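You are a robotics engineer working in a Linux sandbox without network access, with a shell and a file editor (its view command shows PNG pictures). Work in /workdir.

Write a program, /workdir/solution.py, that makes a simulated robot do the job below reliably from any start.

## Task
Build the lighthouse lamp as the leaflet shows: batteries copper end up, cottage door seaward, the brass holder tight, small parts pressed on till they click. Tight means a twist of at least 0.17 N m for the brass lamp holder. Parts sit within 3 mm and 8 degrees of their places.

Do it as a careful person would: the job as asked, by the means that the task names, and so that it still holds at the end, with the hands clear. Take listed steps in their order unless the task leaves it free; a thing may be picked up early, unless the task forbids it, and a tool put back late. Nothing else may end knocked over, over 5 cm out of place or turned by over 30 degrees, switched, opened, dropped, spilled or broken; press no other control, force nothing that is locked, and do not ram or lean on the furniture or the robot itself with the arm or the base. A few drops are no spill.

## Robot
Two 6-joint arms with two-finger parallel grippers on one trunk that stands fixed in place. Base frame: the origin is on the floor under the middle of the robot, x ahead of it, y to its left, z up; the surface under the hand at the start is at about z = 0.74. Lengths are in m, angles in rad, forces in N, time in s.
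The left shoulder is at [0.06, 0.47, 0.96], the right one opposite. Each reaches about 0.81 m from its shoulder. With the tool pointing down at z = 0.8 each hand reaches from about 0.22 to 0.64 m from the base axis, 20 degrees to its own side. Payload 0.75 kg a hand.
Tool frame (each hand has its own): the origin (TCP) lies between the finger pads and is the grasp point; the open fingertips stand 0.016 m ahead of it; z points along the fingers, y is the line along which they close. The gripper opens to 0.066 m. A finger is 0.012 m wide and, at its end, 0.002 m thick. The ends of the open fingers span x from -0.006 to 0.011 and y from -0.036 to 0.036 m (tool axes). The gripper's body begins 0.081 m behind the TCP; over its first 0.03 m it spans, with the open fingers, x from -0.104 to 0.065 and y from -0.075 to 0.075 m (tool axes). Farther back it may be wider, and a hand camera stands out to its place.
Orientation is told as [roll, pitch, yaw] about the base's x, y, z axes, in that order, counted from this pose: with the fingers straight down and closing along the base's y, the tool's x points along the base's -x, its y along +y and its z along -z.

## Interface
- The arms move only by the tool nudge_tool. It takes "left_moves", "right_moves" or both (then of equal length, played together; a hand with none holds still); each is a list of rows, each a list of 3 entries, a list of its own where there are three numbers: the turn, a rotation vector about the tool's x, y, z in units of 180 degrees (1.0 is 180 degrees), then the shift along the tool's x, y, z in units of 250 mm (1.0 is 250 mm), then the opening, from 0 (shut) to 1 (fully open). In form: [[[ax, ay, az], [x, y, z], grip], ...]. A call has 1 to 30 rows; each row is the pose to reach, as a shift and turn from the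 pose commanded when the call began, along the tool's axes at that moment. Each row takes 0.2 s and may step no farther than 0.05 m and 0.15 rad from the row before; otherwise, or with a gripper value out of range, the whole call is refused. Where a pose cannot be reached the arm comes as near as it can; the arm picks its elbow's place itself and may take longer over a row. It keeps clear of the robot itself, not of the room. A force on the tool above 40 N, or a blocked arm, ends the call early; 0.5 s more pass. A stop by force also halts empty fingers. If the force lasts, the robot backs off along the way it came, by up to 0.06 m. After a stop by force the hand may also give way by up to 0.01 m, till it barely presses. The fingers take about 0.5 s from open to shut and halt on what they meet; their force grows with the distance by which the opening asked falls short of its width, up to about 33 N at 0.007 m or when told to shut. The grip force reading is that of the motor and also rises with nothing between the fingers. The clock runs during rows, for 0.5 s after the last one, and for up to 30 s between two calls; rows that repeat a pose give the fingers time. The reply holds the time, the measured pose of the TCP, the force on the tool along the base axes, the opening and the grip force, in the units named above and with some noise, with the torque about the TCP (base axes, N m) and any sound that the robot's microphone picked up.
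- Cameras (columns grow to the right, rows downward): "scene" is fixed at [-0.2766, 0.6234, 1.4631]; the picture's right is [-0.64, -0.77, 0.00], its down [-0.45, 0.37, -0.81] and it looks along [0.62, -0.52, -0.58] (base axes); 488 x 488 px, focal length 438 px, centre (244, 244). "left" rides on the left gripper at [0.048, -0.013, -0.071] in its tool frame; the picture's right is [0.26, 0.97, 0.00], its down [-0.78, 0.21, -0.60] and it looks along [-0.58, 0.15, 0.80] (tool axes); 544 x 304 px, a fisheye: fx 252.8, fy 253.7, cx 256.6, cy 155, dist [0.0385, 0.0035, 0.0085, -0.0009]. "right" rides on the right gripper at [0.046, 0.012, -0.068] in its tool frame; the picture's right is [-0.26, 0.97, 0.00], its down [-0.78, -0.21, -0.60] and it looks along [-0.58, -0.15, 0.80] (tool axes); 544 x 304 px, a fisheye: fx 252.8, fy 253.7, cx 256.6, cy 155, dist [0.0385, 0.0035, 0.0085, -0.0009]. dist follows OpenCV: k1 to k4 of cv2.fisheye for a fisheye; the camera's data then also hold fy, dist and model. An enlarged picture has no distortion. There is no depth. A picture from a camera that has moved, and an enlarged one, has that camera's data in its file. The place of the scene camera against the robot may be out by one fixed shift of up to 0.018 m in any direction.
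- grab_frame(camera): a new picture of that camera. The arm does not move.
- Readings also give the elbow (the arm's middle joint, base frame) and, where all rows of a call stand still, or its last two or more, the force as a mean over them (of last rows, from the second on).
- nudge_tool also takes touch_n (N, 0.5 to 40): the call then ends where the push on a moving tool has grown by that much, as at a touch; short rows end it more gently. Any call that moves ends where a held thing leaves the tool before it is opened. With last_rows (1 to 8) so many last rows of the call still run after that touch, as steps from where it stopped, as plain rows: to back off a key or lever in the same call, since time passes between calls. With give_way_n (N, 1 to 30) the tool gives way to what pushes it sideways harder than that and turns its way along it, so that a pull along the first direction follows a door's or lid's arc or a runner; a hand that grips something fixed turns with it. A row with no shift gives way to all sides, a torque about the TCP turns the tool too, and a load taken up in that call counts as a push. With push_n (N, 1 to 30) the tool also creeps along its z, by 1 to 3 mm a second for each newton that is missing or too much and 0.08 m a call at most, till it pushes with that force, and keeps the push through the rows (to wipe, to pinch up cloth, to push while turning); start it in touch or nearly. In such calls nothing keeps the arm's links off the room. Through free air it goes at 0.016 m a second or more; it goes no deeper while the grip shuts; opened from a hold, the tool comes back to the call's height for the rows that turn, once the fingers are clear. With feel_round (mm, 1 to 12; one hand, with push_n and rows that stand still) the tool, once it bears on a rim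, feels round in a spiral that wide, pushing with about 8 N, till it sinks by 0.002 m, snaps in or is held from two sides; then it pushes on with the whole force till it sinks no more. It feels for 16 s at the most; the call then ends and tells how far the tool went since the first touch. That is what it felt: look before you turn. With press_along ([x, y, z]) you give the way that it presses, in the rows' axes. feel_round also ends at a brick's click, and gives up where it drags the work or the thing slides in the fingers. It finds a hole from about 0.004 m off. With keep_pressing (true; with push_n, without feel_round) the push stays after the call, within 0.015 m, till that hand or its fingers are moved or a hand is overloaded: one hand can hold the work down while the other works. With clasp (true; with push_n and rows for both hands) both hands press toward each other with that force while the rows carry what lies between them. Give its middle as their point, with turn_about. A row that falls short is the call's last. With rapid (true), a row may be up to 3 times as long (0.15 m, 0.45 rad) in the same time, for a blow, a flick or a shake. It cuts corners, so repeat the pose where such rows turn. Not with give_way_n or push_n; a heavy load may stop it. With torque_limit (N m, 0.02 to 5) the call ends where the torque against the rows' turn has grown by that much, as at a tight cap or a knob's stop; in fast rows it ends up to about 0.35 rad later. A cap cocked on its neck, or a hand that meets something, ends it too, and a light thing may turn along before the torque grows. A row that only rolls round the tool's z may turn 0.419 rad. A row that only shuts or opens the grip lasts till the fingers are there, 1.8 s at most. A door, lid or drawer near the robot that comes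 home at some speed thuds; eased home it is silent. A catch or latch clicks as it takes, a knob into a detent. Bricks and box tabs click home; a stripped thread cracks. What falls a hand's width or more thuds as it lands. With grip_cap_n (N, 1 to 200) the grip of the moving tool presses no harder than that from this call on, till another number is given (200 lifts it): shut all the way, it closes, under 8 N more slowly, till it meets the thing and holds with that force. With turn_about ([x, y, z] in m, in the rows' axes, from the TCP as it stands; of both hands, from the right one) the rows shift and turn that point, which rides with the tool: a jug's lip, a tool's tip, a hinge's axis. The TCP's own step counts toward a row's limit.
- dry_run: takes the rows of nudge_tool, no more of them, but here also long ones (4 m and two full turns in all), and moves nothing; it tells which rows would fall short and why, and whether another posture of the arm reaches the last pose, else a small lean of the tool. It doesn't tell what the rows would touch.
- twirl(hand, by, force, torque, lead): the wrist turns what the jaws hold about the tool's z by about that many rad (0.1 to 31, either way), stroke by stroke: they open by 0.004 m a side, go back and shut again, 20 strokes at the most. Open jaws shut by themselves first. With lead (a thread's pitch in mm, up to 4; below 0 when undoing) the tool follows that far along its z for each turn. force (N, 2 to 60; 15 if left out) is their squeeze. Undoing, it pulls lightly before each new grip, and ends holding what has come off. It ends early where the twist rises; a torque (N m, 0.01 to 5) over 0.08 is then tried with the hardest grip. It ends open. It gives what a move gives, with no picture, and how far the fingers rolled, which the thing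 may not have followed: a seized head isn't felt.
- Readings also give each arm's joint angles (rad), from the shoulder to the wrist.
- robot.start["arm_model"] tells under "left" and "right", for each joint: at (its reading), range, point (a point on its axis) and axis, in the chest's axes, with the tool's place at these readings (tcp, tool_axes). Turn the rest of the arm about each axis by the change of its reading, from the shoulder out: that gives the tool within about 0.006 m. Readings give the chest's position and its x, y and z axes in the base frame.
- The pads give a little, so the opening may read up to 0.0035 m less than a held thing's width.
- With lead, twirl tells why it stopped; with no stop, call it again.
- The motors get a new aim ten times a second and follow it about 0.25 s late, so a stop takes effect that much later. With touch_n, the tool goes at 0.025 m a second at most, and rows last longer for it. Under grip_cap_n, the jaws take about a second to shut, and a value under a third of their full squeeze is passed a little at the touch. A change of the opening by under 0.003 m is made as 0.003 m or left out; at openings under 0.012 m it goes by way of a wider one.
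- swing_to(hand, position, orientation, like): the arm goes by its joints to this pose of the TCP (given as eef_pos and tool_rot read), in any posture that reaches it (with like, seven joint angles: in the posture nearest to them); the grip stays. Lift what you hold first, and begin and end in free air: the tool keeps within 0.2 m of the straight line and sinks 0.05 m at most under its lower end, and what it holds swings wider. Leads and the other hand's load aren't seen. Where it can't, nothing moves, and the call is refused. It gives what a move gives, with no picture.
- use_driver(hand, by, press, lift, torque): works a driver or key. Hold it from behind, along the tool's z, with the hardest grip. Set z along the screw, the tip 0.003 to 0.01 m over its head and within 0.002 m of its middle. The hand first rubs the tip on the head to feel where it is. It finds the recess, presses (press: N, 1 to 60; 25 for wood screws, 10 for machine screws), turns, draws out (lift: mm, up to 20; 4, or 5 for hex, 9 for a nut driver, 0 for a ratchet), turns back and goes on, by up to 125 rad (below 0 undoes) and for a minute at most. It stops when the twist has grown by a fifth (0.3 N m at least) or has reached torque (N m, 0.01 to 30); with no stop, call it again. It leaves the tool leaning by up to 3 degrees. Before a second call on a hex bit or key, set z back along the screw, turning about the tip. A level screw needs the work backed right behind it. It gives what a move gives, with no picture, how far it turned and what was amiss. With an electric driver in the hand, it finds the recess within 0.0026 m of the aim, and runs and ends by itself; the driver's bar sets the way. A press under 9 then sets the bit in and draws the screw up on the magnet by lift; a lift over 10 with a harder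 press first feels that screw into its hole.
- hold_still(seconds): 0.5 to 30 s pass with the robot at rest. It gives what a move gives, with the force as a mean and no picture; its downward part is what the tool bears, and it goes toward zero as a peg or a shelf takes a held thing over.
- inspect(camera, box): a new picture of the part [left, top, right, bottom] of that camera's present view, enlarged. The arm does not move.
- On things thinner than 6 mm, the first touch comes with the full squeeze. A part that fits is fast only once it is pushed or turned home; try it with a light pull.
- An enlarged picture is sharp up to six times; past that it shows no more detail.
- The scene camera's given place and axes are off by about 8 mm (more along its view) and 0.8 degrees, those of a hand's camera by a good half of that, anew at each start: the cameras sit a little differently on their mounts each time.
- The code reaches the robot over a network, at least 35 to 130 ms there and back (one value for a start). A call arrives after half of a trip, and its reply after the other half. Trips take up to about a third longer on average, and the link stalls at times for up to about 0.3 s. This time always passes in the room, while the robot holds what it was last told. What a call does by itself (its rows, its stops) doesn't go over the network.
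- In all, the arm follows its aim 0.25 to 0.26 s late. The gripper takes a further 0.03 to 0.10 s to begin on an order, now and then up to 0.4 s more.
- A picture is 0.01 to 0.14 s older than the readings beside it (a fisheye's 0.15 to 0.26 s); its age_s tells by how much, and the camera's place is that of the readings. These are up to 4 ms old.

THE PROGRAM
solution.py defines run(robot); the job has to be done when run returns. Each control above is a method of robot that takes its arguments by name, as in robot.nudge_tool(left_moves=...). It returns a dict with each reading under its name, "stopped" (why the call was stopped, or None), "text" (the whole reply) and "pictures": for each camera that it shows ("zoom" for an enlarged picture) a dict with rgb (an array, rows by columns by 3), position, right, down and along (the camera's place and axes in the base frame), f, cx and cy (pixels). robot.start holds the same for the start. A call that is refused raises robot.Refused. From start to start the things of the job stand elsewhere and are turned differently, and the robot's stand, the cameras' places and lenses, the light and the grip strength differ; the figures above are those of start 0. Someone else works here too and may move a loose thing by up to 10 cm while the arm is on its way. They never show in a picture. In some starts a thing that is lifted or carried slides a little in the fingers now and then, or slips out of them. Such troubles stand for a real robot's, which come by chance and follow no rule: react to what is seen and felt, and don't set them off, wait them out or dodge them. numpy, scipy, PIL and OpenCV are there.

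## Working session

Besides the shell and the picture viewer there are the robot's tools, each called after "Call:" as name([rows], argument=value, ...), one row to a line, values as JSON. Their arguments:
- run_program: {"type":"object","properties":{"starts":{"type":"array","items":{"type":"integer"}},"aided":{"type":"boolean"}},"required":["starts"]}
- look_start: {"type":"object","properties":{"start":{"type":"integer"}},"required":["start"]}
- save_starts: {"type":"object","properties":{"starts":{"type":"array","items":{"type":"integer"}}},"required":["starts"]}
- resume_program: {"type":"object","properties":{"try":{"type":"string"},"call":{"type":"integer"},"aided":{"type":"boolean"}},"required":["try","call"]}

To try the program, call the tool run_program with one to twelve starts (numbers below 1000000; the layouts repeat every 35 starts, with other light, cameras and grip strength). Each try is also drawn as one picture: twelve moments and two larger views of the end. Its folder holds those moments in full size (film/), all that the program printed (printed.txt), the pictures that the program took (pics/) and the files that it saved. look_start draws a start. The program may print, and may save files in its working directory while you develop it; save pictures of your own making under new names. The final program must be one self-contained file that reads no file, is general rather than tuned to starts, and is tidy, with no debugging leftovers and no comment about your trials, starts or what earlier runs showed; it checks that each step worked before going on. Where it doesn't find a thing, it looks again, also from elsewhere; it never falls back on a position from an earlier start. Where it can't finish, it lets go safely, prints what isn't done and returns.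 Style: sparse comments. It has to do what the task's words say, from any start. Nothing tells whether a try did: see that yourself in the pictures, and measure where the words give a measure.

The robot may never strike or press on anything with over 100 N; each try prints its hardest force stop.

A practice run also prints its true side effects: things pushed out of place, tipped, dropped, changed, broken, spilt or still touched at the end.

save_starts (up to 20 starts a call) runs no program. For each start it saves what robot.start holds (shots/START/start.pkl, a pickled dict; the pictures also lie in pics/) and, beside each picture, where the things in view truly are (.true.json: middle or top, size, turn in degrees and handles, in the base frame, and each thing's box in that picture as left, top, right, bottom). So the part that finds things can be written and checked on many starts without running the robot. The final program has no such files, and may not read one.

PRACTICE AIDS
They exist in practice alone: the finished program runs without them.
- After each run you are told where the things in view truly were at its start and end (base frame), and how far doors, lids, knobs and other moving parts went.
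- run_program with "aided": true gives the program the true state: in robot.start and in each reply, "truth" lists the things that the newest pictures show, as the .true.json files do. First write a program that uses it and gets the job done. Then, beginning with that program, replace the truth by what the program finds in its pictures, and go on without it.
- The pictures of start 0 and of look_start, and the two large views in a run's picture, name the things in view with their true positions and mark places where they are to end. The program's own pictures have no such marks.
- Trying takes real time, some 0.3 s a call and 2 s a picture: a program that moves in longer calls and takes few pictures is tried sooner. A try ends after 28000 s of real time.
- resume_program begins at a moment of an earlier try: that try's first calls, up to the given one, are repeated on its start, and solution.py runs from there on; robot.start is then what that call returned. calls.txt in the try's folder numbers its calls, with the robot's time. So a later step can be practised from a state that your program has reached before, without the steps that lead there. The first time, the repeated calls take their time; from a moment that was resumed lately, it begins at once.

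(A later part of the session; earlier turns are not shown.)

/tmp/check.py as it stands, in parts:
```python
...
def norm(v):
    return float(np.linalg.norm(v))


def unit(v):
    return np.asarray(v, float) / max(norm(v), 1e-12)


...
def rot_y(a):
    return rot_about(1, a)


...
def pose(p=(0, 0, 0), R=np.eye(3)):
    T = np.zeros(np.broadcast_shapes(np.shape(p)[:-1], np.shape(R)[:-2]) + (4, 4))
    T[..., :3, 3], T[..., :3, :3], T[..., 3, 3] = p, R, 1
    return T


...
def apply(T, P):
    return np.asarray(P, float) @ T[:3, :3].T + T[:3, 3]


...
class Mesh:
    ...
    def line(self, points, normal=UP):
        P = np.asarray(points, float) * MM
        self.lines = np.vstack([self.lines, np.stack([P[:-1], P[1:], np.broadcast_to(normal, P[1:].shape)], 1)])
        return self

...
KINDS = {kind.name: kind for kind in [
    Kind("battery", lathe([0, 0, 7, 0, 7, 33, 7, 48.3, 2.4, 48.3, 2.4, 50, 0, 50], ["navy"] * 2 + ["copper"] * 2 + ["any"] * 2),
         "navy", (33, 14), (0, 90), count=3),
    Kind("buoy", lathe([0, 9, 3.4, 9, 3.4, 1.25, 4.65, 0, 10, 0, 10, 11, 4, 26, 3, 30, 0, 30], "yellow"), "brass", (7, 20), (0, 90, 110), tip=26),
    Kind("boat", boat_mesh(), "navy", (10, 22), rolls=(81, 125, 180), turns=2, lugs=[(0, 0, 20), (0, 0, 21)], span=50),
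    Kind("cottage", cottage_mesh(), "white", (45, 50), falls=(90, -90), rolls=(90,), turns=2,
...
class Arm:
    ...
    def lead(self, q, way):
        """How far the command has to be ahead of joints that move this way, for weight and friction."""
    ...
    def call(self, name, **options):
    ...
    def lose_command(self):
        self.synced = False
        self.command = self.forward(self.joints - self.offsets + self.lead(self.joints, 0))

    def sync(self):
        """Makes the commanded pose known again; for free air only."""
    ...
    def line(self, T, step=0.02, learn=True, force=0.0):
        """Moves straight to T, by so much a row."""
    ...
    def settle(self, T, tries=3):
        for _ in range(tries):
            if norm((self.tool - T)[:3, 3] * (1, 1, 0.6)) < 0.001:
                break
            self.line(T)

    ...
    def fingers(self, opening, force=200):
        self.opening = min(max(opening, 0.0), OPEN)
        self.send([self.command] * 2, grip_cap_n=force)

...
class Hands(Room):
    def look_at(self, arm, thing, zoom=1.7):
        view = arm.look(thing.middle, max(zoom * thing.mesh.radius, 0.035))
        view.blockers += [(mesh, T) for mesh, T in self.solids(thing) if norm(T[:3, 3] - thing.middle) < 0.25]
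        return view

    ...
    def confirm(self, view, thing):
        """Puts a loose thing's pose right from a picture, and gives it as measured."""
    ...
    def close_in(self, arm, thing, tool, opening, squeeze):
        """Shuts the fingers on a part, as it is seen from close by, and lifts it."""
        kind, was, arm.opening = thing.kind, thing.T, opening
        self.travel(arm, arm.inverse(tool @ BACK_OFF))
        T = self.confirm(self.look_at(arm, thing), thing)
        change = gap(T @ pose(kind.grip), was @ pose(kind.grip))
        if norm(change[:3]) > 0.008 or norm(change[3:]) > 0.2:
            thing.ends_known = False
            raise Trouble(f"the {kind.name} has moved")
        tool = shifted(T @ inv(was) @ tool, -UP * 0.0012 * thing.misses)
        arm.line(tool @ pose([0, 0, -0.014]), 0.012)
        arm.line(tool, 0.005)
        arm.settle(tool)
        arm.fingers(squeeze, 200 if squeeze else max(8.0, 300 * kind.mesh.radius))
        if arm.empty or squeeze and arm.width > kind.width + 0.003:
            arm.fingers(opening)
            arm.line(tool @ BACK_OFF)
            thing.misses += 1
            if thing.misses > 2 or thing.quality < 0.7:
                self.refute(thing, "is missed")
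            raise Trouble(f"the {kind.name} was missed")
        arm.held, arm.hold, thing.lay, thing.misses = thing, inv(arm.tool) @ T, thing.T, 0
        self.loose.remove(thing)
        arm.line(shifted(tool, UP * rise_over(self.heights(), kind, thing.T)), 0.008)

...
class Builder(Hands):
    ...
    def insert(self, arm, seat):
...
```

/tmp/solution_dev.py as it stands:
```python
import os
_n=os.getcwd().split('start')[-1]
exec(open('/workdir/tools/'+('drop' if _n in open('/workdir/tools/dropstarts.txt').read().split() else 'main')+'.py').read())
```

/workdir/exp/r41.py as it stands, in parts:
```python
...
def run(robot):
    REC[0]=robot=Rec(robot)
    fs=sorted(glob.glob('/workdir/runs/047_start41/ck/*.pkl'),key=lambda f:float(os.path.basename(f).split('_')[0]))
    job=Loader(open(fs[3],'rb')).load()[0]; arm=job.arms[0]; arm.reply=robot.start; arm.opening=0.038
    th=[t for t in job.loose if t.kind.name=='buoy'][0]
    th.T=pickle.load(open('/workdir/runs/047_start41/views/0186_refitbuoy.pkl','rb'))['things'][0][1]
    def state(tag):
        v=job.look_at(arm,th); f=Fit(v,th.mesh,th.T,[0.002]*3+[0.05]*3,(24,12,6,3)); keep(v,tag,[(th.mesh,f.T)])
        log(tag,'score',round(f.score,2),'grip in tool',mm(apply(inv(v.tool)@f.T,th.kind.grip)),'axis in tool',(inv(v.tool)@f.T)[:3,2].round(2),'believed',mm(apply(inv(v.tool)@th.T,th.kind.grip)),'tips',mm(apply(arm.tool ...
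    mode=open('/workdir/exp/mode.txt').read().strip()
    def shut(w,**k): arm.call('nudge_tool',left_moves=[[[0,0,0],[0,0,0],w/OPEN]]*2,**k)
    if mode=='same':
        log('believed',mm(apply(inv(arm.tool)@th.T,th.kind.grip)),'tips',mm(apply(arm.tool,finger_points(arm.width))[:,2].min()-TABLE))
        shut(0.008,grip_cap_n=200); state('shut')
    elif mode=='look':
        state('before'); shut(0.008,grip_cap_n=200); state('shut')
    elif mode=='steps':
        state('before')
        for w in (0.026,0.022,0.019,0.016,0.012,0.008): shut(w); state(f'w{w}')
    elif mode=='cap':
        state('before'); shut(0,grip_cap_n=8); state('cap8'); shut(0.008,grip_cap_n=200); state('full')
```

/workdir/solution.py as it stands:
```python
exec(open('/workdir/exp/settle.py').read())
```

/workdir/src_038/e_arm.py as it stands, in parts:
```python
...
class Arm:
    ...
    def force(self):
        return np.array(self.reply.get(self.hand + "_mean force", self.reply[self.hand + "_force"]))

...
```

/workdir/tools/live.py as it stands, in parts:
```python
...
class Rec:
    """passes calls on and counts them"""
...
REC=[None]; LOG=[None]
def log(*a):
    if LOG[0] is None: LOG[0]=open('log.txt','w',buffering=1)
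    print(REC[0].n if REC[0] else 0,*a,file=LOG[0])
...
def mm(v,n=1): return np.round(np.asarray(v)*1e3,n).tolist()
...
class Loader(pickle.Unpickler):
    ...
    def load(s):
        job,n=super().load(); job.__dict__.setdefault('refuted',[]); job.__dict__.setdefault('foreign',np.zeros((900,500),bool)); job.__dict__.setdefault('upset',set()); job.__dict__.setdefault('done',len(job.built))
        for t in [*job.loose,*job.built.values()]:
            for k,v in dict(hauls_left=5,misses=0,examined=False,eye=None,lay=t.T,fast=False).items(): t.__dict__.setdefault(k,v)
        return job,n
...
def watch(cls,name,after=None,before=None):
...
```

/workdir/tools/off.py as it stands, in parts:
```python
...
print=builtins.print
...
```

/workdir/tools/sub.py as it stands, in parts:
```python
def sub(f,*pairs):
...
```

```bash
cd /workdir && cp /tmp/solution_dev.py solution.py && cat > exp/settle_an.py <<'E'
import sys; sys.path.insert(0,'/workdir/tools')
from off import *
import collections
run=sys.argv[1]
R=collections.defaultdict(list); byk=collections.defaultdict(list)
A=Arm.__new__(Arm)
for f in sorted(glob.glob(f'/workdir/runs/{run}_*/data.pkl')):
    d=pickle.load(open(f,'rb'))
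    for key,g in itertools.groupby(d,lambda r:(r['hand'],r['trial'])):
        g=list(g); n=sum(r['tag']=='try' for r in g); m=g[0]['mode']
        R[m].append((n,*[norm(x['err'])*1e3 for x in (g[2],g[-2],g[-1],g[min(5,len(g)-2)])],g[-1]['err'][2]*1e3))
        if n==6 and '-v' in sys.argv: print(f[14:25],key,m,[round(norm(r['err'])*1e3,1) for r in g])
    for hand in ('left','right'):
        A.shoulder=np.array([.06,.47*(1 if hand=='left' else -1),.96]); out=[]
        rows=[r for r in d if r['hand']==hand and r['tag'] in('far','near','at')]
        for j in range(6):
            X=np.array([[r['way'][j]*(A.lead(r['q'],1)-A.lead(r['q'],0))[j],A.lead(r['q'],0)[j]+1e-9] for r in rows]); y=np.array([(r['cmd']-r['got'])[j] for r in rows])
            c=np.linalg.lstsq(X if j not in(0,5) else X[:,:1],y,rcond=None)[0]; res=y-X[:,:len(c)]@c
            out.append(f"{c.round(2)} {res.std()*1e3:.1f}/{(y-X.sum(1)).std()*1e3:.1f}")
        print(f[14:25],hand,*out)
for m,v in sorted(R.items()):
    v=np.array(v); print(m,len(v),'tries',np.bincount(v[:,0].astype(int)),'at',np.percentile(v[:,1],[50,90,100]).round(1),'after3',np.percentile(v[:,4],[50,90,100]).round(1),'last',np.percentile(v[:,2],[50,90,100]).round(1),'end',np.percentile(v[:,3],[50,90,100]).round(1),'z',np.percentile(v[:,5],[0,50,100]).round(1))
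E
python3 exp/settle_an.py 051 -v
```

```text
051_start12 ('left', 5) C [2.5, 0.7, 1.9, 2.2, 2.1, 2.4, 1.3, 3.0, 2.4, 2.5]
051_start12 ('left', 17) C [1.8, 1.5, 2.1, 2.3, 3.1, 1.3, 1.9, 1.5, 1.7, 1.9]
051_start12 ('left', 31) F [2.8, 1.5, 1.4, 2.4, 1.9, 1.9, 2.3, 2.5, 2.1, 2.1]
051_start12 ('left', 37) C [1.2, 0.6, 1.3, 1.4, 1.1, 1.5, 3.2, 2.7, 1.8, 1.8]
051_start12 ('right', 3) F [1.1, 0.4, 1.5, 1.9, 1.7, 1.9, 2.0, 2.3, 1.5, 1.0]
051_start12 ('right', 11) F [1.8, 2.0, 1.1, 3.9, 1.7, 2.2, 4.3, 4.7, 1.6, 1.5]
051_start12 ('right', 13) C [1.8, 1.5, 1.5, 2.5, 2.6, 2.6, 1.7, 1.6, 0.8, 0.8]
051_start12 ('right', 24) A [5.0, 3.7, 2.6, 2.0, 1.6, 1.2, 1.2, 1.6, 1.8, 1.7]
051_start12 ('right', 31) F [2.3, 3.6, 4.0, 1.3, 2.3, 2.1, 1.9, 1.5, 1.1, 1.3]
051_start12 ('right', 41) C [1.3, 1.5, 1.5, 2.0, 1.8, 1.7, 1.7, 1.9, 0.2, 0.3]
051_start12 ('right', 45) C [1.0, 2.2, 1.5, 1.6, 2.1, 2.8, 2.8, 2.1, 2.4, 2.0]
051_start12 left [1.01] 2.0/2.0 [1.02 0.94] 2.9/3.0 [0.98 1.16] 4.7/4.7 [0.83 2.44] 2.8/2.9 [0.81 1.51] 4.0/3.9 [1.14] 3.8/3.8
051_start12 right [1.14] 2.3/2.3 [0.99 0.92] 3.2/3.2 [0.87 0.92] 5.8/5.8 [0.96 2.38] 3.0/3.2 [0.67 1.37] 4.3/4.3 [0.96] 3.7/3.7
051_start25 ('left', 5) C [1.6, 0.8, 1.6, 2.0, 1.7, 1.5, 1.4, 2.9, 1.6, 1.5]
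051_start25 ('left', 9) C [1.5, 2.0, 1.1, 1.6, 1.7, 1.5, 1.4, 1.3, 0.7, 0.5]
051_start25 ('left', 43) F [1.5, 1.3, 1.3, 2.8, 2.1, 2.1, 2.0, 2.9, 2.4, 2.1]
051_start25 ('left', 45) C [4.4, 2.3, 1.7, 4.8, 3.4, 1.5, 3.8, 1.6, 4.5, 4.4]
051_start25 ('left', 47) F [2.3, 0.7, 1.6, 2.0, 2.0, 1.9, 1.8, 1.9, 1.1, 1.1]
051_start25 ('right', 4) A [3.8, 2.1, 1.6, 2.4, 3.6, 2.2, 3.1, 3.7, 1.9, 1.6]
051_start25 ('right', 9) C [2.3, 2.5, 3.0, 2.1, 6.4, 1.4, 5.5, 1.7, 1.7, 1.8]
051_start25 ('right', 16) A [3.6, 3.6, 2.2, 1.6, 1.7, 1.5, 1.7, 1.2, 1.5, 1.6]
051_start25 ('right', 26) E [4.8, 2.4, 2.1, 1.5, 1.8, 3.6, 3.2, 3.2, 2.2, 2.2]
051_start25 ('right', 33) C [1.4, 1.3, 1.2, 2.1, 1.9, 1.2, 1.1, 1.3, 1.3, 1.5]
051_start25 ('right', 46) E [2.2, 1.9, 2.3, 1.5, 1.2, 1.3, 1.1, 1.1, 2.3, 2.5]
051_start25 left [0.95] 2.4/2.4 [0.98 0.81] 4.0/4.1 [0.91 1.37] 6.9/6.9 [0.79 2.55] 2.4/2.7 [0.66 1.85] 4.7/4.7 [1.15] 3.5/3.5
051_start25 right [1.04] 2.5/2.5 [0.97 0.86] 4.1/4.3 [1.09 1.27] 6.8/6.8 [1.17 1.36] 3.0/3.0 [0.67 0.2 ] 5.1/5.1 [1.14] 3.8/3.8
051_start41 ('left', 5) C [1.7, 0.4, 1.9, 1.8, 2.0, 1.6, 1.6, 2.0, 1.3, 1.0]
051_start41 ('left', 41) C [3.3, 1.3, 3.4, 2.1, 2.5, 3.5, 1.8, 1.5, 1.9, 2.3]
051_start41 ('right', 12) A [2.3, 1.4, 3.6, 4.1, 2.8, 2.0, 5.5, 1.7, 2.0, 2.0]
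051_start41 ('right', 38) E [6.0, 2.3, 1.8, 3.1, 3.4, 3.2, 2.5, 4.8, 1.9, 1.4]
051_start41 left [0.98] 2.3/2.3 [1.  0.9] 3.1/3.2 [0.65 0.79] 5.1/5.5 [0.91 2.82] 2.8/3.1 [1.32 1.43] 4.3/4.3 [1.31] 4.1/4.1
051_start41 right [0.84] 2.4/2.4 [1.   0.77] 3.9/4.1 [1.   1.36] 6.5/6.5 [0.9  1.54] 2.9/2.9 [0.59 1.07] 4.7/4.7 [1.12] 4.4/4.4
051_start6/ ('left', 11) F [2.2, 1.8, 2.8, 1.7, 1.6, 3.1, 2.4, 2.1, 1.8, 1.5]
051_start6/ ('right', 23) F [1.6, 1.7, 1.3, 1.7, 2.2, 1.9, 1.0, 1.2, 1.1, 1.2]
051_start6/ ('right', 29) C [4.2, 3.3, 1.2, 3.9, 1.3, 1.6, 3.6, 1.6, 1.9, 1.8]
051_start6/ ('right', 33) C [3.4, 2.2, 1.5, 2.6, 1.1, 1.9, 1.6, 2.3, 2.1, 2.8]
051_start6/ left [0.92] 2.3/2.3 [0.96 0.92] 2.9/3.0 [0.69 0.74] 5.1/5.4 [0.64 3.02] 2.5/2.7 [0.85 1.86] 4.3/4.3 [1.1] 3.2/3.2
051_start6/ right [0.82] 3.0/3.0 [0.97 0.86] 3.5/3.7 [1.03 1.25] 5.1/5.1 [0.62 2.46] 3.0/3.2 [0.58 1.99] 4.2/4.3 [0.91] 4.7/4.7
051_start7/ ('left', 2) E [2.1, 1.9, 1.7, 1.6, 1.7, 1.2, 1.7, 1.7, 3.1, 3.3]
051_start7/ ('left', 17) C [2.8, 0.7, 1.2, 2.0, 2.1, 2.8, 2.0, 3.2, 1.8, 1.5]
051_start7/ ('left', 30) E [1.3, 2.9, 2.9, 2.1, 3.1, 5.4, 2.5, 3.1, 5.3, 5.6]
051_start7/ ('right', 26) E [1.4, 1.9, 2.5, 1.9, 1.2, 1.6, 2.3, 2.5, 0.8, 0.8]
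051_start7/ ('right', 30) E [1.4, 1.7, 1.6, 1.1, 1.4, 1.9, 1.7, 1.2, 1.4, 1.1]
051_start7/ left [1.27] 1.9/2.0 [1.05 0.84] 2.9/3.2 [1.04 1.31] 4.9/4.9 [0.66 2.07] 2.8/2.9 [0.84 0.62] 4.1/4.0 [1.07] 3.9/3.9
051_start7/ right [0.99] 2.1/2.1 [1.02 0.95] 3.6/3.6 [1.11 0.77] 6.3/6.3 [0.71 2.47] 2.5/2.7 [ 1.27 -1.03] 4.3/4.4 [1.3] 3.6/3.7
A 120 tries [66 26 12  3  6  3  4] at [1.1 1.9 3.6] after3 [0.9 1.4 2.2] last [0.8 1.2 2. ] end [0.8 1.3 2. ] z [-1.6 -0.1  1.7]
C 120 tries [54 17  9 10 11  3 16] at [1.2 2.1 4.7] after3 [0.9 1.9 3.6] last [0.9 1.5 4.5] end [0.9 1.5 4.4] z [-4.3 -0.2  2.5]
E 120 tries [64 24 13  6  3  3  7] at [1.2 2.2 4.4] after3 [0.9 1.4 5.4] last [0.9 1.3 5.3] end [1.  1.5 5.6] z [-5.6 -0.2  2.1]
F 120 tries [68 13  6  8 10  7  8] at [1.1 1.9 4.9] after3 [0.9 1.9 5.6] last [0.9 1.3 2.4] end [0.9 1.3 2.1] z [-1.9 -0.1  1.4]
```

```bash
cd /workdir && cat > exp/eject.py <<'E'
import os
os.environ['OMP_NUM_THREADS']=os.environ['OPENBLAS_NUM_THREADS']='1'
import sys; sys.path.insert(0,'/workdir/tools')
import live
from live import *
def run(robot):
    REC[0]=robot=Rec(robot)
    fs=sorted(glob.glob('/workdir/runs/047_start41/ck/*.pkl'),key=lambda f:float(os.path.basename(f).split('_')[0]))
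    job=Loader(open(fs[3],'rb')).load()[0]; arm=job.arms[0]; arm.reply=robot.start; arm.opening=0.038
    th=[t for t in job.loose if t.kind.name=='buoy'][0]
    th.T=pickle.load(open('/workdir/runs/047_start41/views/0186_refitbuoy.pkl','rb'))['things'][0][1]
    mode=open('/workdir/exp/mode.txt').read().strip(); rng=np.random.default_rng(0)
    def shut(w,**k): arm.call('nudge_tool',left_moves=[[[0,0,0],[0,0,0],w/OPEN]]*2,**k)
    def grip(first=False):
        at=mm(apply(inv(arm.tool)@th.T,th.kind.grip)); f=shut if first else (lambda w,grip_cap_n: arm.fingers(w,grip_cap_n))
        if mode=='cap': f(0,grip_cap_n=8)
        w=arm.width
        if mode=='fast' or w>th.kind.width-.003: f(0.008,grip_cap_n=200)
        log(mode,'at',at,'w',mm(w),mm(arm.width),arm.force.round(),arm.sounds); f(0.038,grip_cap_n=200)
        return not arm.sounds
    if mode=='cap' and not grip(True): return
    arm.lose_command(); arm.sync(); hold=inv(arm.tool)@th.T; tool=arm.tool; R=tool[:3,:3]
    for k in range(45):
        arm.line(tool@pose([0,0,-.02]),.008)
        job.confirm(job.look_at(arm,th,2.5),th)
        ax=th.T[:3,2]; x=unit(np.cross(np.cross(UP,ax),UP)); x=x*np.sign(x@R[:,0]); R=np.c_[x,np.cross(-UP,x),-UP]@rot_y(.09)
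        tool=pose(apply(th.T,th.kind.grip),R)@pose([-rng.uniform(2,6)*MM,rng.uniform(-1.5,1.5)*MM,-rng.uniform(15,18.5)*MM])
        arm.line(tool@pose([0,0,-.014]),.012); arm.line(tool,.005); arm.settle(tool)
        if not grip(): return
E
echo cap > exp/mode.txt; echo "exec(open('/workdir/exp/eject.py').read())" > solution.py
```

```text
(no output)
```

Call:
resume_program(try="047_start41", call=191)

```text
start 41: the program crashed; ended at 415 s after 45 calls; force stops 0; side effects: none; picture: runs/052_start41/film.png
truly, at the start (base frame, m): tower ring middle [0.387, 0.423, 0.754], turned 23.0 degrees; tower ring middle [0.291, 0.408, 0.754], turned 27.0 degrees; tower ring middle [0.528, 0.435, 0.754], turned 154.0 degrees; tower ring middle [0.543, 0.269, 0.754], turned -1.0 degrees; tower ring middle [0.463, 0.613, 0.754], turned 34.0 degrees; night light battery middle [0.578, -0.215, 0.765], turned -84.0 degrees; night light battery middle [0.564, 0.047, 0.765], turned 84.0 degrees; night light battery middle [0.307, -0.088, 0.765], turned -109.0 degrees; lighthouse gallery middle [0.25, 0.312, 0.749], turned 8.0 degrees; lantern glass middle [0.26, 0.509, 0.767], turned 39.0 degrees; lantern dome middle [0.409, 0.515, 0.759], turned 142.0 degrees; toy cottage middle [0.254, 0.113, 0.769], turned -131.0 degrees; cottage roof middle [0.457, -0.362, 0.758], turned 123.0 degrees; brass lamp holder middle [0.559, 0.157, 0.751], turned 112.0 degrees; night light bulb middle [0.333, -0.148, 0.748], turned 92.0 degrees; brass finial middle [0.378, 0.281, 0.747], turned 174.0 degrees
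truly, at the end (base frame, m): tower ring middle [0.387, 0.423, 0.754], turned 23.0 degrees; tower ring middle [0.291, 0.408, 0.754], turned 27.0 degrees; tower ring middle [0.528, 0.435, 0.754], turned 154.0 degrees; tower ring middle [0.543, 0.269, 0.754], turned -1.0 degrees; tower ring middle [0.463, 0.613, 0.754], turned 34.0 degrees; night light battery middle [0.433, 0.032, 0.787], turned -46.0 degrees; night light battery middle [0.433, 0.077, 0.787], turned 150.0 degrees; night light battery middle [0.433, 0.055, 0.787], turned -126.0 degrees; lighthouse gallery middle [0.25, 0.312, 0.749], turned 8.0 degrees; lantern glass middle [0.26, 0.509, 0.767], turned 39.0 degrees; lantern dome middle [0.409, 0.515, 0.759], turned 142.0 degrees; toy cottage middle [0.254, 0.113, 0.769], turned -131.0 degrees; cottage roof middle [0.457, -0.362, 0.758], turned 123.0 degrees; brass lamp holder middle [0.559, 0.157, 0.751], turned 112.0 degrees; night light bulb middle [0.333, -0.148, 0.748], turned 92.0 degrees; brass finial middle [0.378, 0.281, 0.747], turned 174.0 degrees
Traceback (most recent call last):
  File "<string>", line 28, in run
  File "/workdir/tools/live.py", line 60, in g
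    try: r=f(*a,**k)
           ~^^^^^^^^
  File "/workdir/src/e_arm.py", line 162, in line
    raise Trouble(f"the {self.hand} arm cannot reach")
live.Trouble: the left arm cannot reach
```

```bash
cd /workdir && grep -v refit runs/052_start41/log.txt | cut -c1-200; tail -5 runs/052_start41/printed.txt; echo fast > exp/mode.txt
```

```text
2 cap at [2.6, -0.9, 17.0] w 18.9 18.5 [ 5. -3. -0.] []
13 cap at [4.0, 0.8, 15.1] w 18.9 18.5 [ 5. -3. -0.] []
23 cap at [3.8, 0.2, 17.0] w 18.9 18.5 [ 1. -0. -0.] []
32 cap at [5.6, -2.1, 17.3] w 0.0 0.0 [ 3. -2. -1.] []
42 cap at [7.5, -0.7, 14.9] w 18.5 17.8 [ 5. -2.  0.] []
45   TROUBLE in line : the left arm cannot reach
    try: r=f(*a,**k)
           ~^^^^^^^^
  File "/workdir/src/e_arm.py", line 162, in line
    raise Trouble(f"the {self.hand} arm cannot reach")
live.Trouble: the left arm cannot reach
```

Call:
resume_program(try="047_start41", call=191)

```text
start 41: the program crashed; ended at 423 s after 54 calls; force stops 0; side effects: none; picture: runs/053_start41/film.png
truly, at the start (base frame, m): tower ring middle [0.387, 0.423, 0.754], turned 23.0 degrees; tower ring middle [0.291, 0.408, 0.754], turned 27.0 degrees; tower ring middle [0.528, 0.435, 0.754], turned 154.0 degrees; tower ring middle [0.543, 0.269, 0.754], turned -1.0 degrees; tower ring middle [0.463, 0.613, 0.754], turned 34.0 degrees; night light battery middle [0.578, -0.215, 0.765], turned -84.0 degrees; night light battery middle [0.564, 0.047, 0.765], turned 84.0 degrees; night light battery middle [0.307, -0.088, 0.765], turned -109.0 degrees; lighthouse gallery middle [0.25, 0.312, 0.749], turned 8.0 degrees; lantern glass middle [0.26, 0.509, 0.767], turned 39.0 degrees; lantern dome middle [0.409, 0.515, 0.759], turned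 142.0 degrees; toy cottage middle [0.254, 0.113, 0.769], turned -131.0 degrees; cottage roof middle [0.457, -0.362, 0.758], turned 123.0 degrees; brass lamp holder middle [0.559, 0.157, 0.751], turned 112.0 degrees; night light bulb middle [0.333, -0.148, 0.748], turned 92.0 degrees; brass finial middle [0.378, 0.281, 0.747], turned 174.0 degrees
truly, at the end (base frame, m): tower ring middle [0.387, 0.423, 0.754], turned 23.0 degrees; tower ring middle [0.291, 0.408, 0.754], turned 27.0 degrees; tower ring middle [0.528, 0.435, 0.754], turned 154.0 degrees; tower ring middle [0.543, 0.269, 0.754], turned -1.0 degrees; tower ring middle [0.463, 0.613, 0.754], turned 34.0 degrees; night light battery middle [0.433, 0.032, 0.787], turned -46.0 degrees; night light battery middle [0.433, 0.077, 0.787], turned 150.0 degrees; night light battery middle [0.433, 0.055, 0.787], turned -126.0 degrees; lighthouse gallery middle [0.25, 0.312, 0.749], turned 8.0 degrees; lantern glass middle [0.26, 0.509, 0.767], turned 39.0 degrees; lantern dome middle [0.409, 0.515, 0.759], turned 142.0 degrees; toy cottage middle [0.254, 0.113, 0.769], turned -131.0 degrees; cottage roof middle [0.457, -0.362, 0.758], turned 123.0 degrees; brass lamp holder middle [0.559, 0.157, 0.751], turned 112.0 degrees; night light bulb middle [0.333, -0.148, 0.748], turned 92.0 degrees; brass finial middle [0.378, 0.281, 0.747], turned 174.0 degrees
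Traceback (most recent call last):
  File "<string>", line 28, in run
  File "/workdir/tools/live.py", line 60, in g
    try: r=f(*a,**k)
           ~^^^^^^^^
  File "/workdir/src/e_arm.py", line 162, in line
    raise Trouble(f"the {self.hand} arm cannot reach")
live.Trouble: the left arm cannot reach
```

```bash
cd /workdir && grep -v refit runs/053_start41/log.txt | cut -c1-200; tail -5 runs/053_start41/printed.txt
```

```text
9 fast at [3.7, 1.3, 15.9] w 37.8 18.2 [ 4. -2. -2.] []
16 fast at [1.4, -1.4, 18.6] w 38.1 8.8 [ 4. -2. -0.] []
25 fast at [5.0, -0.8, 15.8] w 37.8 18.5 [ 5. -3. -0.] []
33 fast at [5.3, -1.6, 15.4] w 37.8 18.9 [0. 0. 3.] []
42 fast at [8.3, 3.1, 13.3] w 37.8 18.9 [ 0. -0.  0.] []
51 fast at [1.6, -1.8, 18.2] w 37.8 17.1 [-4.  2.  2.] []
54   TROUBLE in line : the left arm cannot reach
    try: r=f(*a,**k)
           ~^^^^^^^^
  File "/workdir/src/e_arm.py", line 162, in line
    raise Trouble(f"the {self.hand} arm cannot reach")
live.Trouble: the left arm cannot reach
```

```bash
cd /workdir && python3 - <<'E'
s=open('exp/r41.py').read()
s=s.replace("state('before'); shut(0,grip_cap_n=8); state('cap8'); shut(0.008,grip_cap_n=200); state('full')",
"shut(0.008,grip_cap_n=8); log(arm.reply['time']); state('cap8'); shut(0.008,grip_cap_n=200); log(arm.reply['time']); state('full'); shut(0.038,grip_cap_n=200); shut(0.008,grip_cap_n=15); log(arm.reply['time']); state('cap15'); shut(0.008,grip_cap_n=200); state('full')")
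open('exp/r41.py','w').write(s)
E
echo cap > exp/mode.txt; echo "exec(open('/workdir/exp/r41.py').read())" > solution.py
```

```text
(no output)
```

Call:
resume_program(try="047_start41", call=191)

```text
start 41: the program ran to its end; ended at 361 s after 9 calls; force stops 0; side effects: light buoy is still touched; picture: runs/054_start41/film.png
truly, at the start (base frame, m): tower ring middle [0.387, 0.423, 0.754], turned 23.0 degrees; tower ring middle [0.291, 0.408, 0.754], turned 27.0 degrees; tower ring middle [0.528, 0.435, 0.754], turned 154.0 degrees; tower ring middle [0.543, 0.269, 0.754], turned -1.0 degrees; tower ring middle [0.463, 0.613, 0.754], turned 34.0 degrees; night light battery middle [0.578, -0.215, 0.765], turned -84.0 degrees; night light battery middle [0.564, 0.047, 0.765], turned 84.0 degrees; night light battery middle [0.307, -0.088, 0.765], turned -109.0 degrees; lighthouse gallery middle [0.25, 0.312, 0.749], turned 8.0 degrees; lantern glass middle [0.26, 0.509, 0.767], turned 39.0 degrees; lantern dome middle [0.409, 0.515, 0.759], turned 142.0 degrees; toy cottage middle [0.254, 0.113, 0.769], turned -131.0 degrees; cottage roof middle [0.457, -0.362, 0.758], turned 123.0 degrees; brass lamp holder middle [0.559, 0.157, 0.751], turned 112.0 degrees; night light bulb middle [0.333, -0.148, 0.748], turned 92.0 degrees; brass finial middle [0.378, 0.281, 0.747], turned 174.0 degrees
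truly, at the end (base frame, m): tower ring middle [0.387, 0.423, 0.754], turned 23.0 degrees; tower ring middle [0.291, 0.408, 0.754], turned 27.0 degrees; tower ring middle [0.528, 0.435, 0.754], turned 154.0 degrees; tower ring middle [0.543, 0.269, 0.754], turned -1.0 degrees; tower ring middle [0.463, 0.613, 0.754], turned 34.0 degrees; night light battery middle [0.433, 0.032, 0.787], turned -46.0 degrees; night light battery middle [0.433, 0.077, 0.787], turned 150.0 degrees; night light battery middle [0.433, 0.055, 0.787], turned -126.0 degrees; lighthouse gallery middle [0.25, 0.312, 0.749], turned 8.0 degrees; lantern glass middle [0.26, 0.509, 0.767], turned 39.0 degrees; lantern dome middle [0.409, 0.515, 0.759], turned 142.0 degrees; toy cottage middle [0.254, 0.113, 0.769], turned -131.0 degrees; cottage roof middle [0.457, -0.362, 0.758], turned 123.0 degrees; brass lamp holder middle [0.559, 0.157, 0.751], turned 112.0 degrees; night light bulb middle [0.333, -0.148, 0.748], turned 92.0 degrees; brass finial middle [0.378, 0.281, 0.747], turned 174.0 degrees
```

```bash
cd /workdir && cp /tmp/solution_dev.py solution.py; cat runs/054_start41/log.txt | cut -c1-220; cat runs/054_start41/calls.txt | tail -12; grep -h "TIGHT \|UNLOAD" runs/047_start38/log.txt | cut -c1-200; grep -n "settle" src/*.py | cut -c1-150
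```

```text
1 355.8
2 cap8 score 0.95 grip in tool [2.4, 0.3, 14.4] axis in tool [-0.94 -0.    0.35] believed [3.3, 0.0, 17.0] tips 11.0 w 18.9 [ 3.82 -1.99 -0.95] 7.5
3 356.9
4 full score 0.94 grip in tool [2.4, 0.3, 14.3] axis in tool [-0.94 -0.    0.35] believed [3.1, 0.1, 17.2] tips 11.3 w 18.5 [ 4.87 -2.92  0.17] 22.7
6 359.9
7 cap15 score 0.99 grip in tool [1.3, 0.2, 18.0] axis in tool [-0.97 -0.01  0.25] believed [2.2, -0.2, 18.3] tips 12.4 w 17.8 [ 4.91 -2.68 -0.76] 15.1
9 full score 0.98 grip in tool [1.3, 0.2, 18.0] axis in tool [-0.97 -0.01  0.25] believed [2.1, -0.4, 19.8] tips 14.4 w 17.8 [ 0.55 -0.35 -0.09] 26.2
189 351.0 s nudge_tool
190 352.3 s nudge_tool
191 353.7 s nudge_tool
192 355.8 s nudge_tool
193 355.9 s inspect
194 356.9 s nudge_tool
195 356.9 s inspect
196 358.1 s nudge_tool
197 359.9 s nudge_tool
198 359.9 s inspect
199 360.9 s nudge_tool
200 361.0 s inspect
99 TIGHT bulb [605.0, -5.0, 748.0] 90 ('right', 'lean', -33, 'closing', array([ 0.21, -0.93,  0.29]), 'at', [1.0, 1.0, 17.0], 0.03) 8.9s
107   UNLOAD bulb w 15.2
319   UNLOAD chimney w 19.5
src/e_arm.py:165:    def settle(self, T, tries=3):
src/h_plan.py:56:        self.settled = self
src/h_plan.py:104:                stops[-1].settled = stops[first if 0 < tilt == kind.tip else -1]
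src/h_plan.py:119:    out_of = np.array([(stop.settled.costs + shallow).ravel() for stop in stops])
src/j_hands.py:112:        arm.settle(tool)
src/j_hands.py:211:    def set_down(self, arm, tool, settled):
src/j_hands.py:215:        thing.T = settled
src/k_job.py:100:            self.set_down(arm, self.bring(arm, halt.T, (0.08, -0.08, 0.17, -0.17))[0], halt.settled.T)
src/k_job.py:240:        arm.settle(shifted(tool, UP * 0.008))
src/k_job.py:292:            arm.settle(thing.T @ hold)
```

```bash
cd /workdir && python3 - <<'E'
import sys; sys.path.insert(0,'/workdir/tools')
from sub import sub
sub('e_arm.py','''    def settle(self, T, tries=3):
        for _ in range(tries):
            if norm((self.tool - T)[:3, 3] * (1, 1, 0.6)) < 0.001:
''','''    def settle(self, T):
        for tolerance in np.linspace(0.001, 0.0018, 9):
            if norm((self.tool - T)[:3, 3] * (1, 1, 0.6)) < tolerance:
''')
sub('j_hands.py','''        arm.fingers(squeeze, 200 if squeeze else max(8.0, 300 * kind.mesh.radius))
''','''        arm.fingers(squeeze, max(8.0, 300 * kind.mesh.radius))
        if squeeze and not arm.empty:
            arm.fingers(squeeze)
''','"""Shuts the fingers on a part, as it is seen from close by, and lifts it."""','"""Shuts the fingers on a part as it is seen from close by, gently at first, and lifts it."""')
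E
cat >> tools/hooks.py <<'E'
watch(Arm,'settle',lambda r,pre,a,T:log('    settled after',REC[0].n-pre,mm((a.tool-T)[:3,3])),lambda a,T:REC[0].n)
E
python3 tools/build.py /tmp/check.py; python3 - <<'E'
import sys; sys.path.insert(0,'/workdir/tools')
from off import *
print({k:round(max(8,300*v.mesh.radius),1) for k,v in KINDS.items()})
E
grep -n -B12 -A8 "not seen in its place" runs/047_start40/log.txt | cut -c1-170 | grep -v "TROUBLE in adv\|PRINT" | head -90
```

```text
2004 lines, longest 157
{'battery': 8, 'buoy': 8, 'boat': np.float64(9.2), 'cottage': np.float64(16.4), 'roof': np.float64(15.7), 'chimney': 8, 'ring 59': np.float64(9.7), 'ring 55': np.float64(9.1), 'ring 51': np.float64(8.6), 'ring 47': np.float64(8.1), 'ring 43': 8, 'gallery': np.float64(8.9), 'holder': 8, 'bulb': 8, 'glass': np.float64(10.3), 'dome': np.float64(8.3), 'finial': 8, 'rack': np.float64(27.8)}
398-663   TWIST [0.04 2.27] w 22.7 28.5 []
399-666   SEATED holder 0.96 [-1.6, 4.6, -2.3] [-0.2, 0.2, 0.0] []
400-678   TWIST [0.02 2.27] w 22.0 28.0 []
401-681   SEATED holder 0.96 [-1.4, 5.9, -2.7] [-0.1, 0.3, 0.0] []
402-692   TWIST [0.04 2.27] w 22.7 28.1 []
403-695   SEATED holder 0.97 [-0.2, 6.4, -2.9] [-0.0, 0.1, 0.0] []
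404-707   TWIST [0.05 2.27] w 22.0 28.1 []
405-710   SEATED holder 0.97 [-0.0, 6.6, -3.0] [-0.1, -0.1, -0.0] []
406-722   TWIST [0.05 2.27] w 22.4 28.2 []
407-725   SEATED holder 0.95 [1.2, 6.0, -3.2] [0.0, -0.4, -0.0] []
408-736   TWIST [0.04 2.27] w 22.0 28.4 []
409-739   SEATED holder 0.96 [1.5, 6.9, -3.5] [-0.0, -0.3, -0.0] []
412-743   base 0.94 231 [5.4, 6.8, -0.2] [-0.2, -0.0, 3.6]
413-743   STROKE left 15 150
414-745   SEATED holder 0.96 [-0.4, -0.9, -3.1] [0.4, -0.3, 0.0] []
415-747   SEATED holder 0.97 [-0.3, -1.0, -3.4] [0.0, -0.3, -0.0] []
416-753   TWIST [0.32 0.6 ] w 22.0 28.3 []
417-756 CHECKPOINT 15 holder t 1306.2
418-758   base 0.9 229 [-0.0, -0.2, 0.1] [-0.2, 0.0, 0.1]
419-758 PLAN bulb [421.0, -473.0, 748.0] 91 right lean -14 halt ([406.0, -375.0], 90) 0.5s
--
513-888     sink z 248.3 err [0.5, -0.4, -2.4] [-0.4, -0.1, 0.1] [-1.0, -0.0, 4.0]
514-888   ENTER 0 True [0.5, -0.4, 1.6] [-0.4, -0.1, 0.1] [-1.0, -0.0, 4.0]
515-889     press 4 z 245.9 err [0.2, -0.7, -0.2] [-0.1, 0.1, -0.2] [1.0, 2.0, 8.0] w 12.6
516-890     press 8 z 245.7 err [0.0, -0.8, -0.3] [0.2, 0.4, -0.3] [-1.0, -3.0, 11.0] w 12.6
517-891     press 12 z 245.4 err [-0.1, -1.0, -0.4] [0.3, 0.5, -0.5] [-1.0, -2.0, 14.0] w 12.6
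518-892     press 16 z 245.0 err [-0.3, -1.1, -1.0] [0.3, 0.6, -0.6] [1.0, 1.0, 17.0] w 12.6
519-893     press 20 z 244.0 err [-0.1, -1.1, -0.9] [0.2, 0.7, -0.5] [1.0, 2.0, 23.0] w 12.6
520-894     press 24 z 243.1 err [0.1, -1.1, 0.0] [0.3, 0.7, -0.4] [-1.0, -1.0, 27.0] w 12.6
521-895     press 1 z 243.1 err [-0.2, 0.4, -0.0] [0.0, 0.4, 0.2] [-1.0, -3.0, 3.0] w 12.6
522-896   hold 0.83 115 w 12.6 [-2.4, 0.1, -1.8] [0.6, -9.0, -0.8] at [1.1, 0.2, 10.7] lean 59
523-896   HOME True 1.7 []
524-899   SEATED finial 0.9 [1.5, -0.6, 1.5] [1.2, -8.8, -0.0] []
527-903   base 0.95 195 [0.4, -1.2, 0.2] [-0.2, -0.0, -0.1]
528-905   SEATED finial 0.91 [0.2, 0.6, 1.5] [-1.6, 1.6, 0.0] []
529-905   OVER left [ 0.    0.26 -0.97]
530-908   SEATED finial 0.98 [0.1, 2.1, 2.6] [-0.1, -0.1, -0.0] []
531-915     press 8 0.0 z 263.8 err [-1.0, 2.0, -0.8] [0.2, 0.2, -0.0] [-2.0, 2.0, 7.0] w 5.9
532-916     press 14 1.4 z 263.0 err [0.6, 0.6, -0.7] [0.1, 0.3, -0.1] [2.0, -2.0, 17.0] w 5.9
533-917     press 19 1.9 z 262.3 err [1.0, 0.4, -0.3] [0.2, 0.1, -0.3] [2.0, -2.0, 23.0] w 5.9
534-918    REPLY nudge_tool None heard: snap
```

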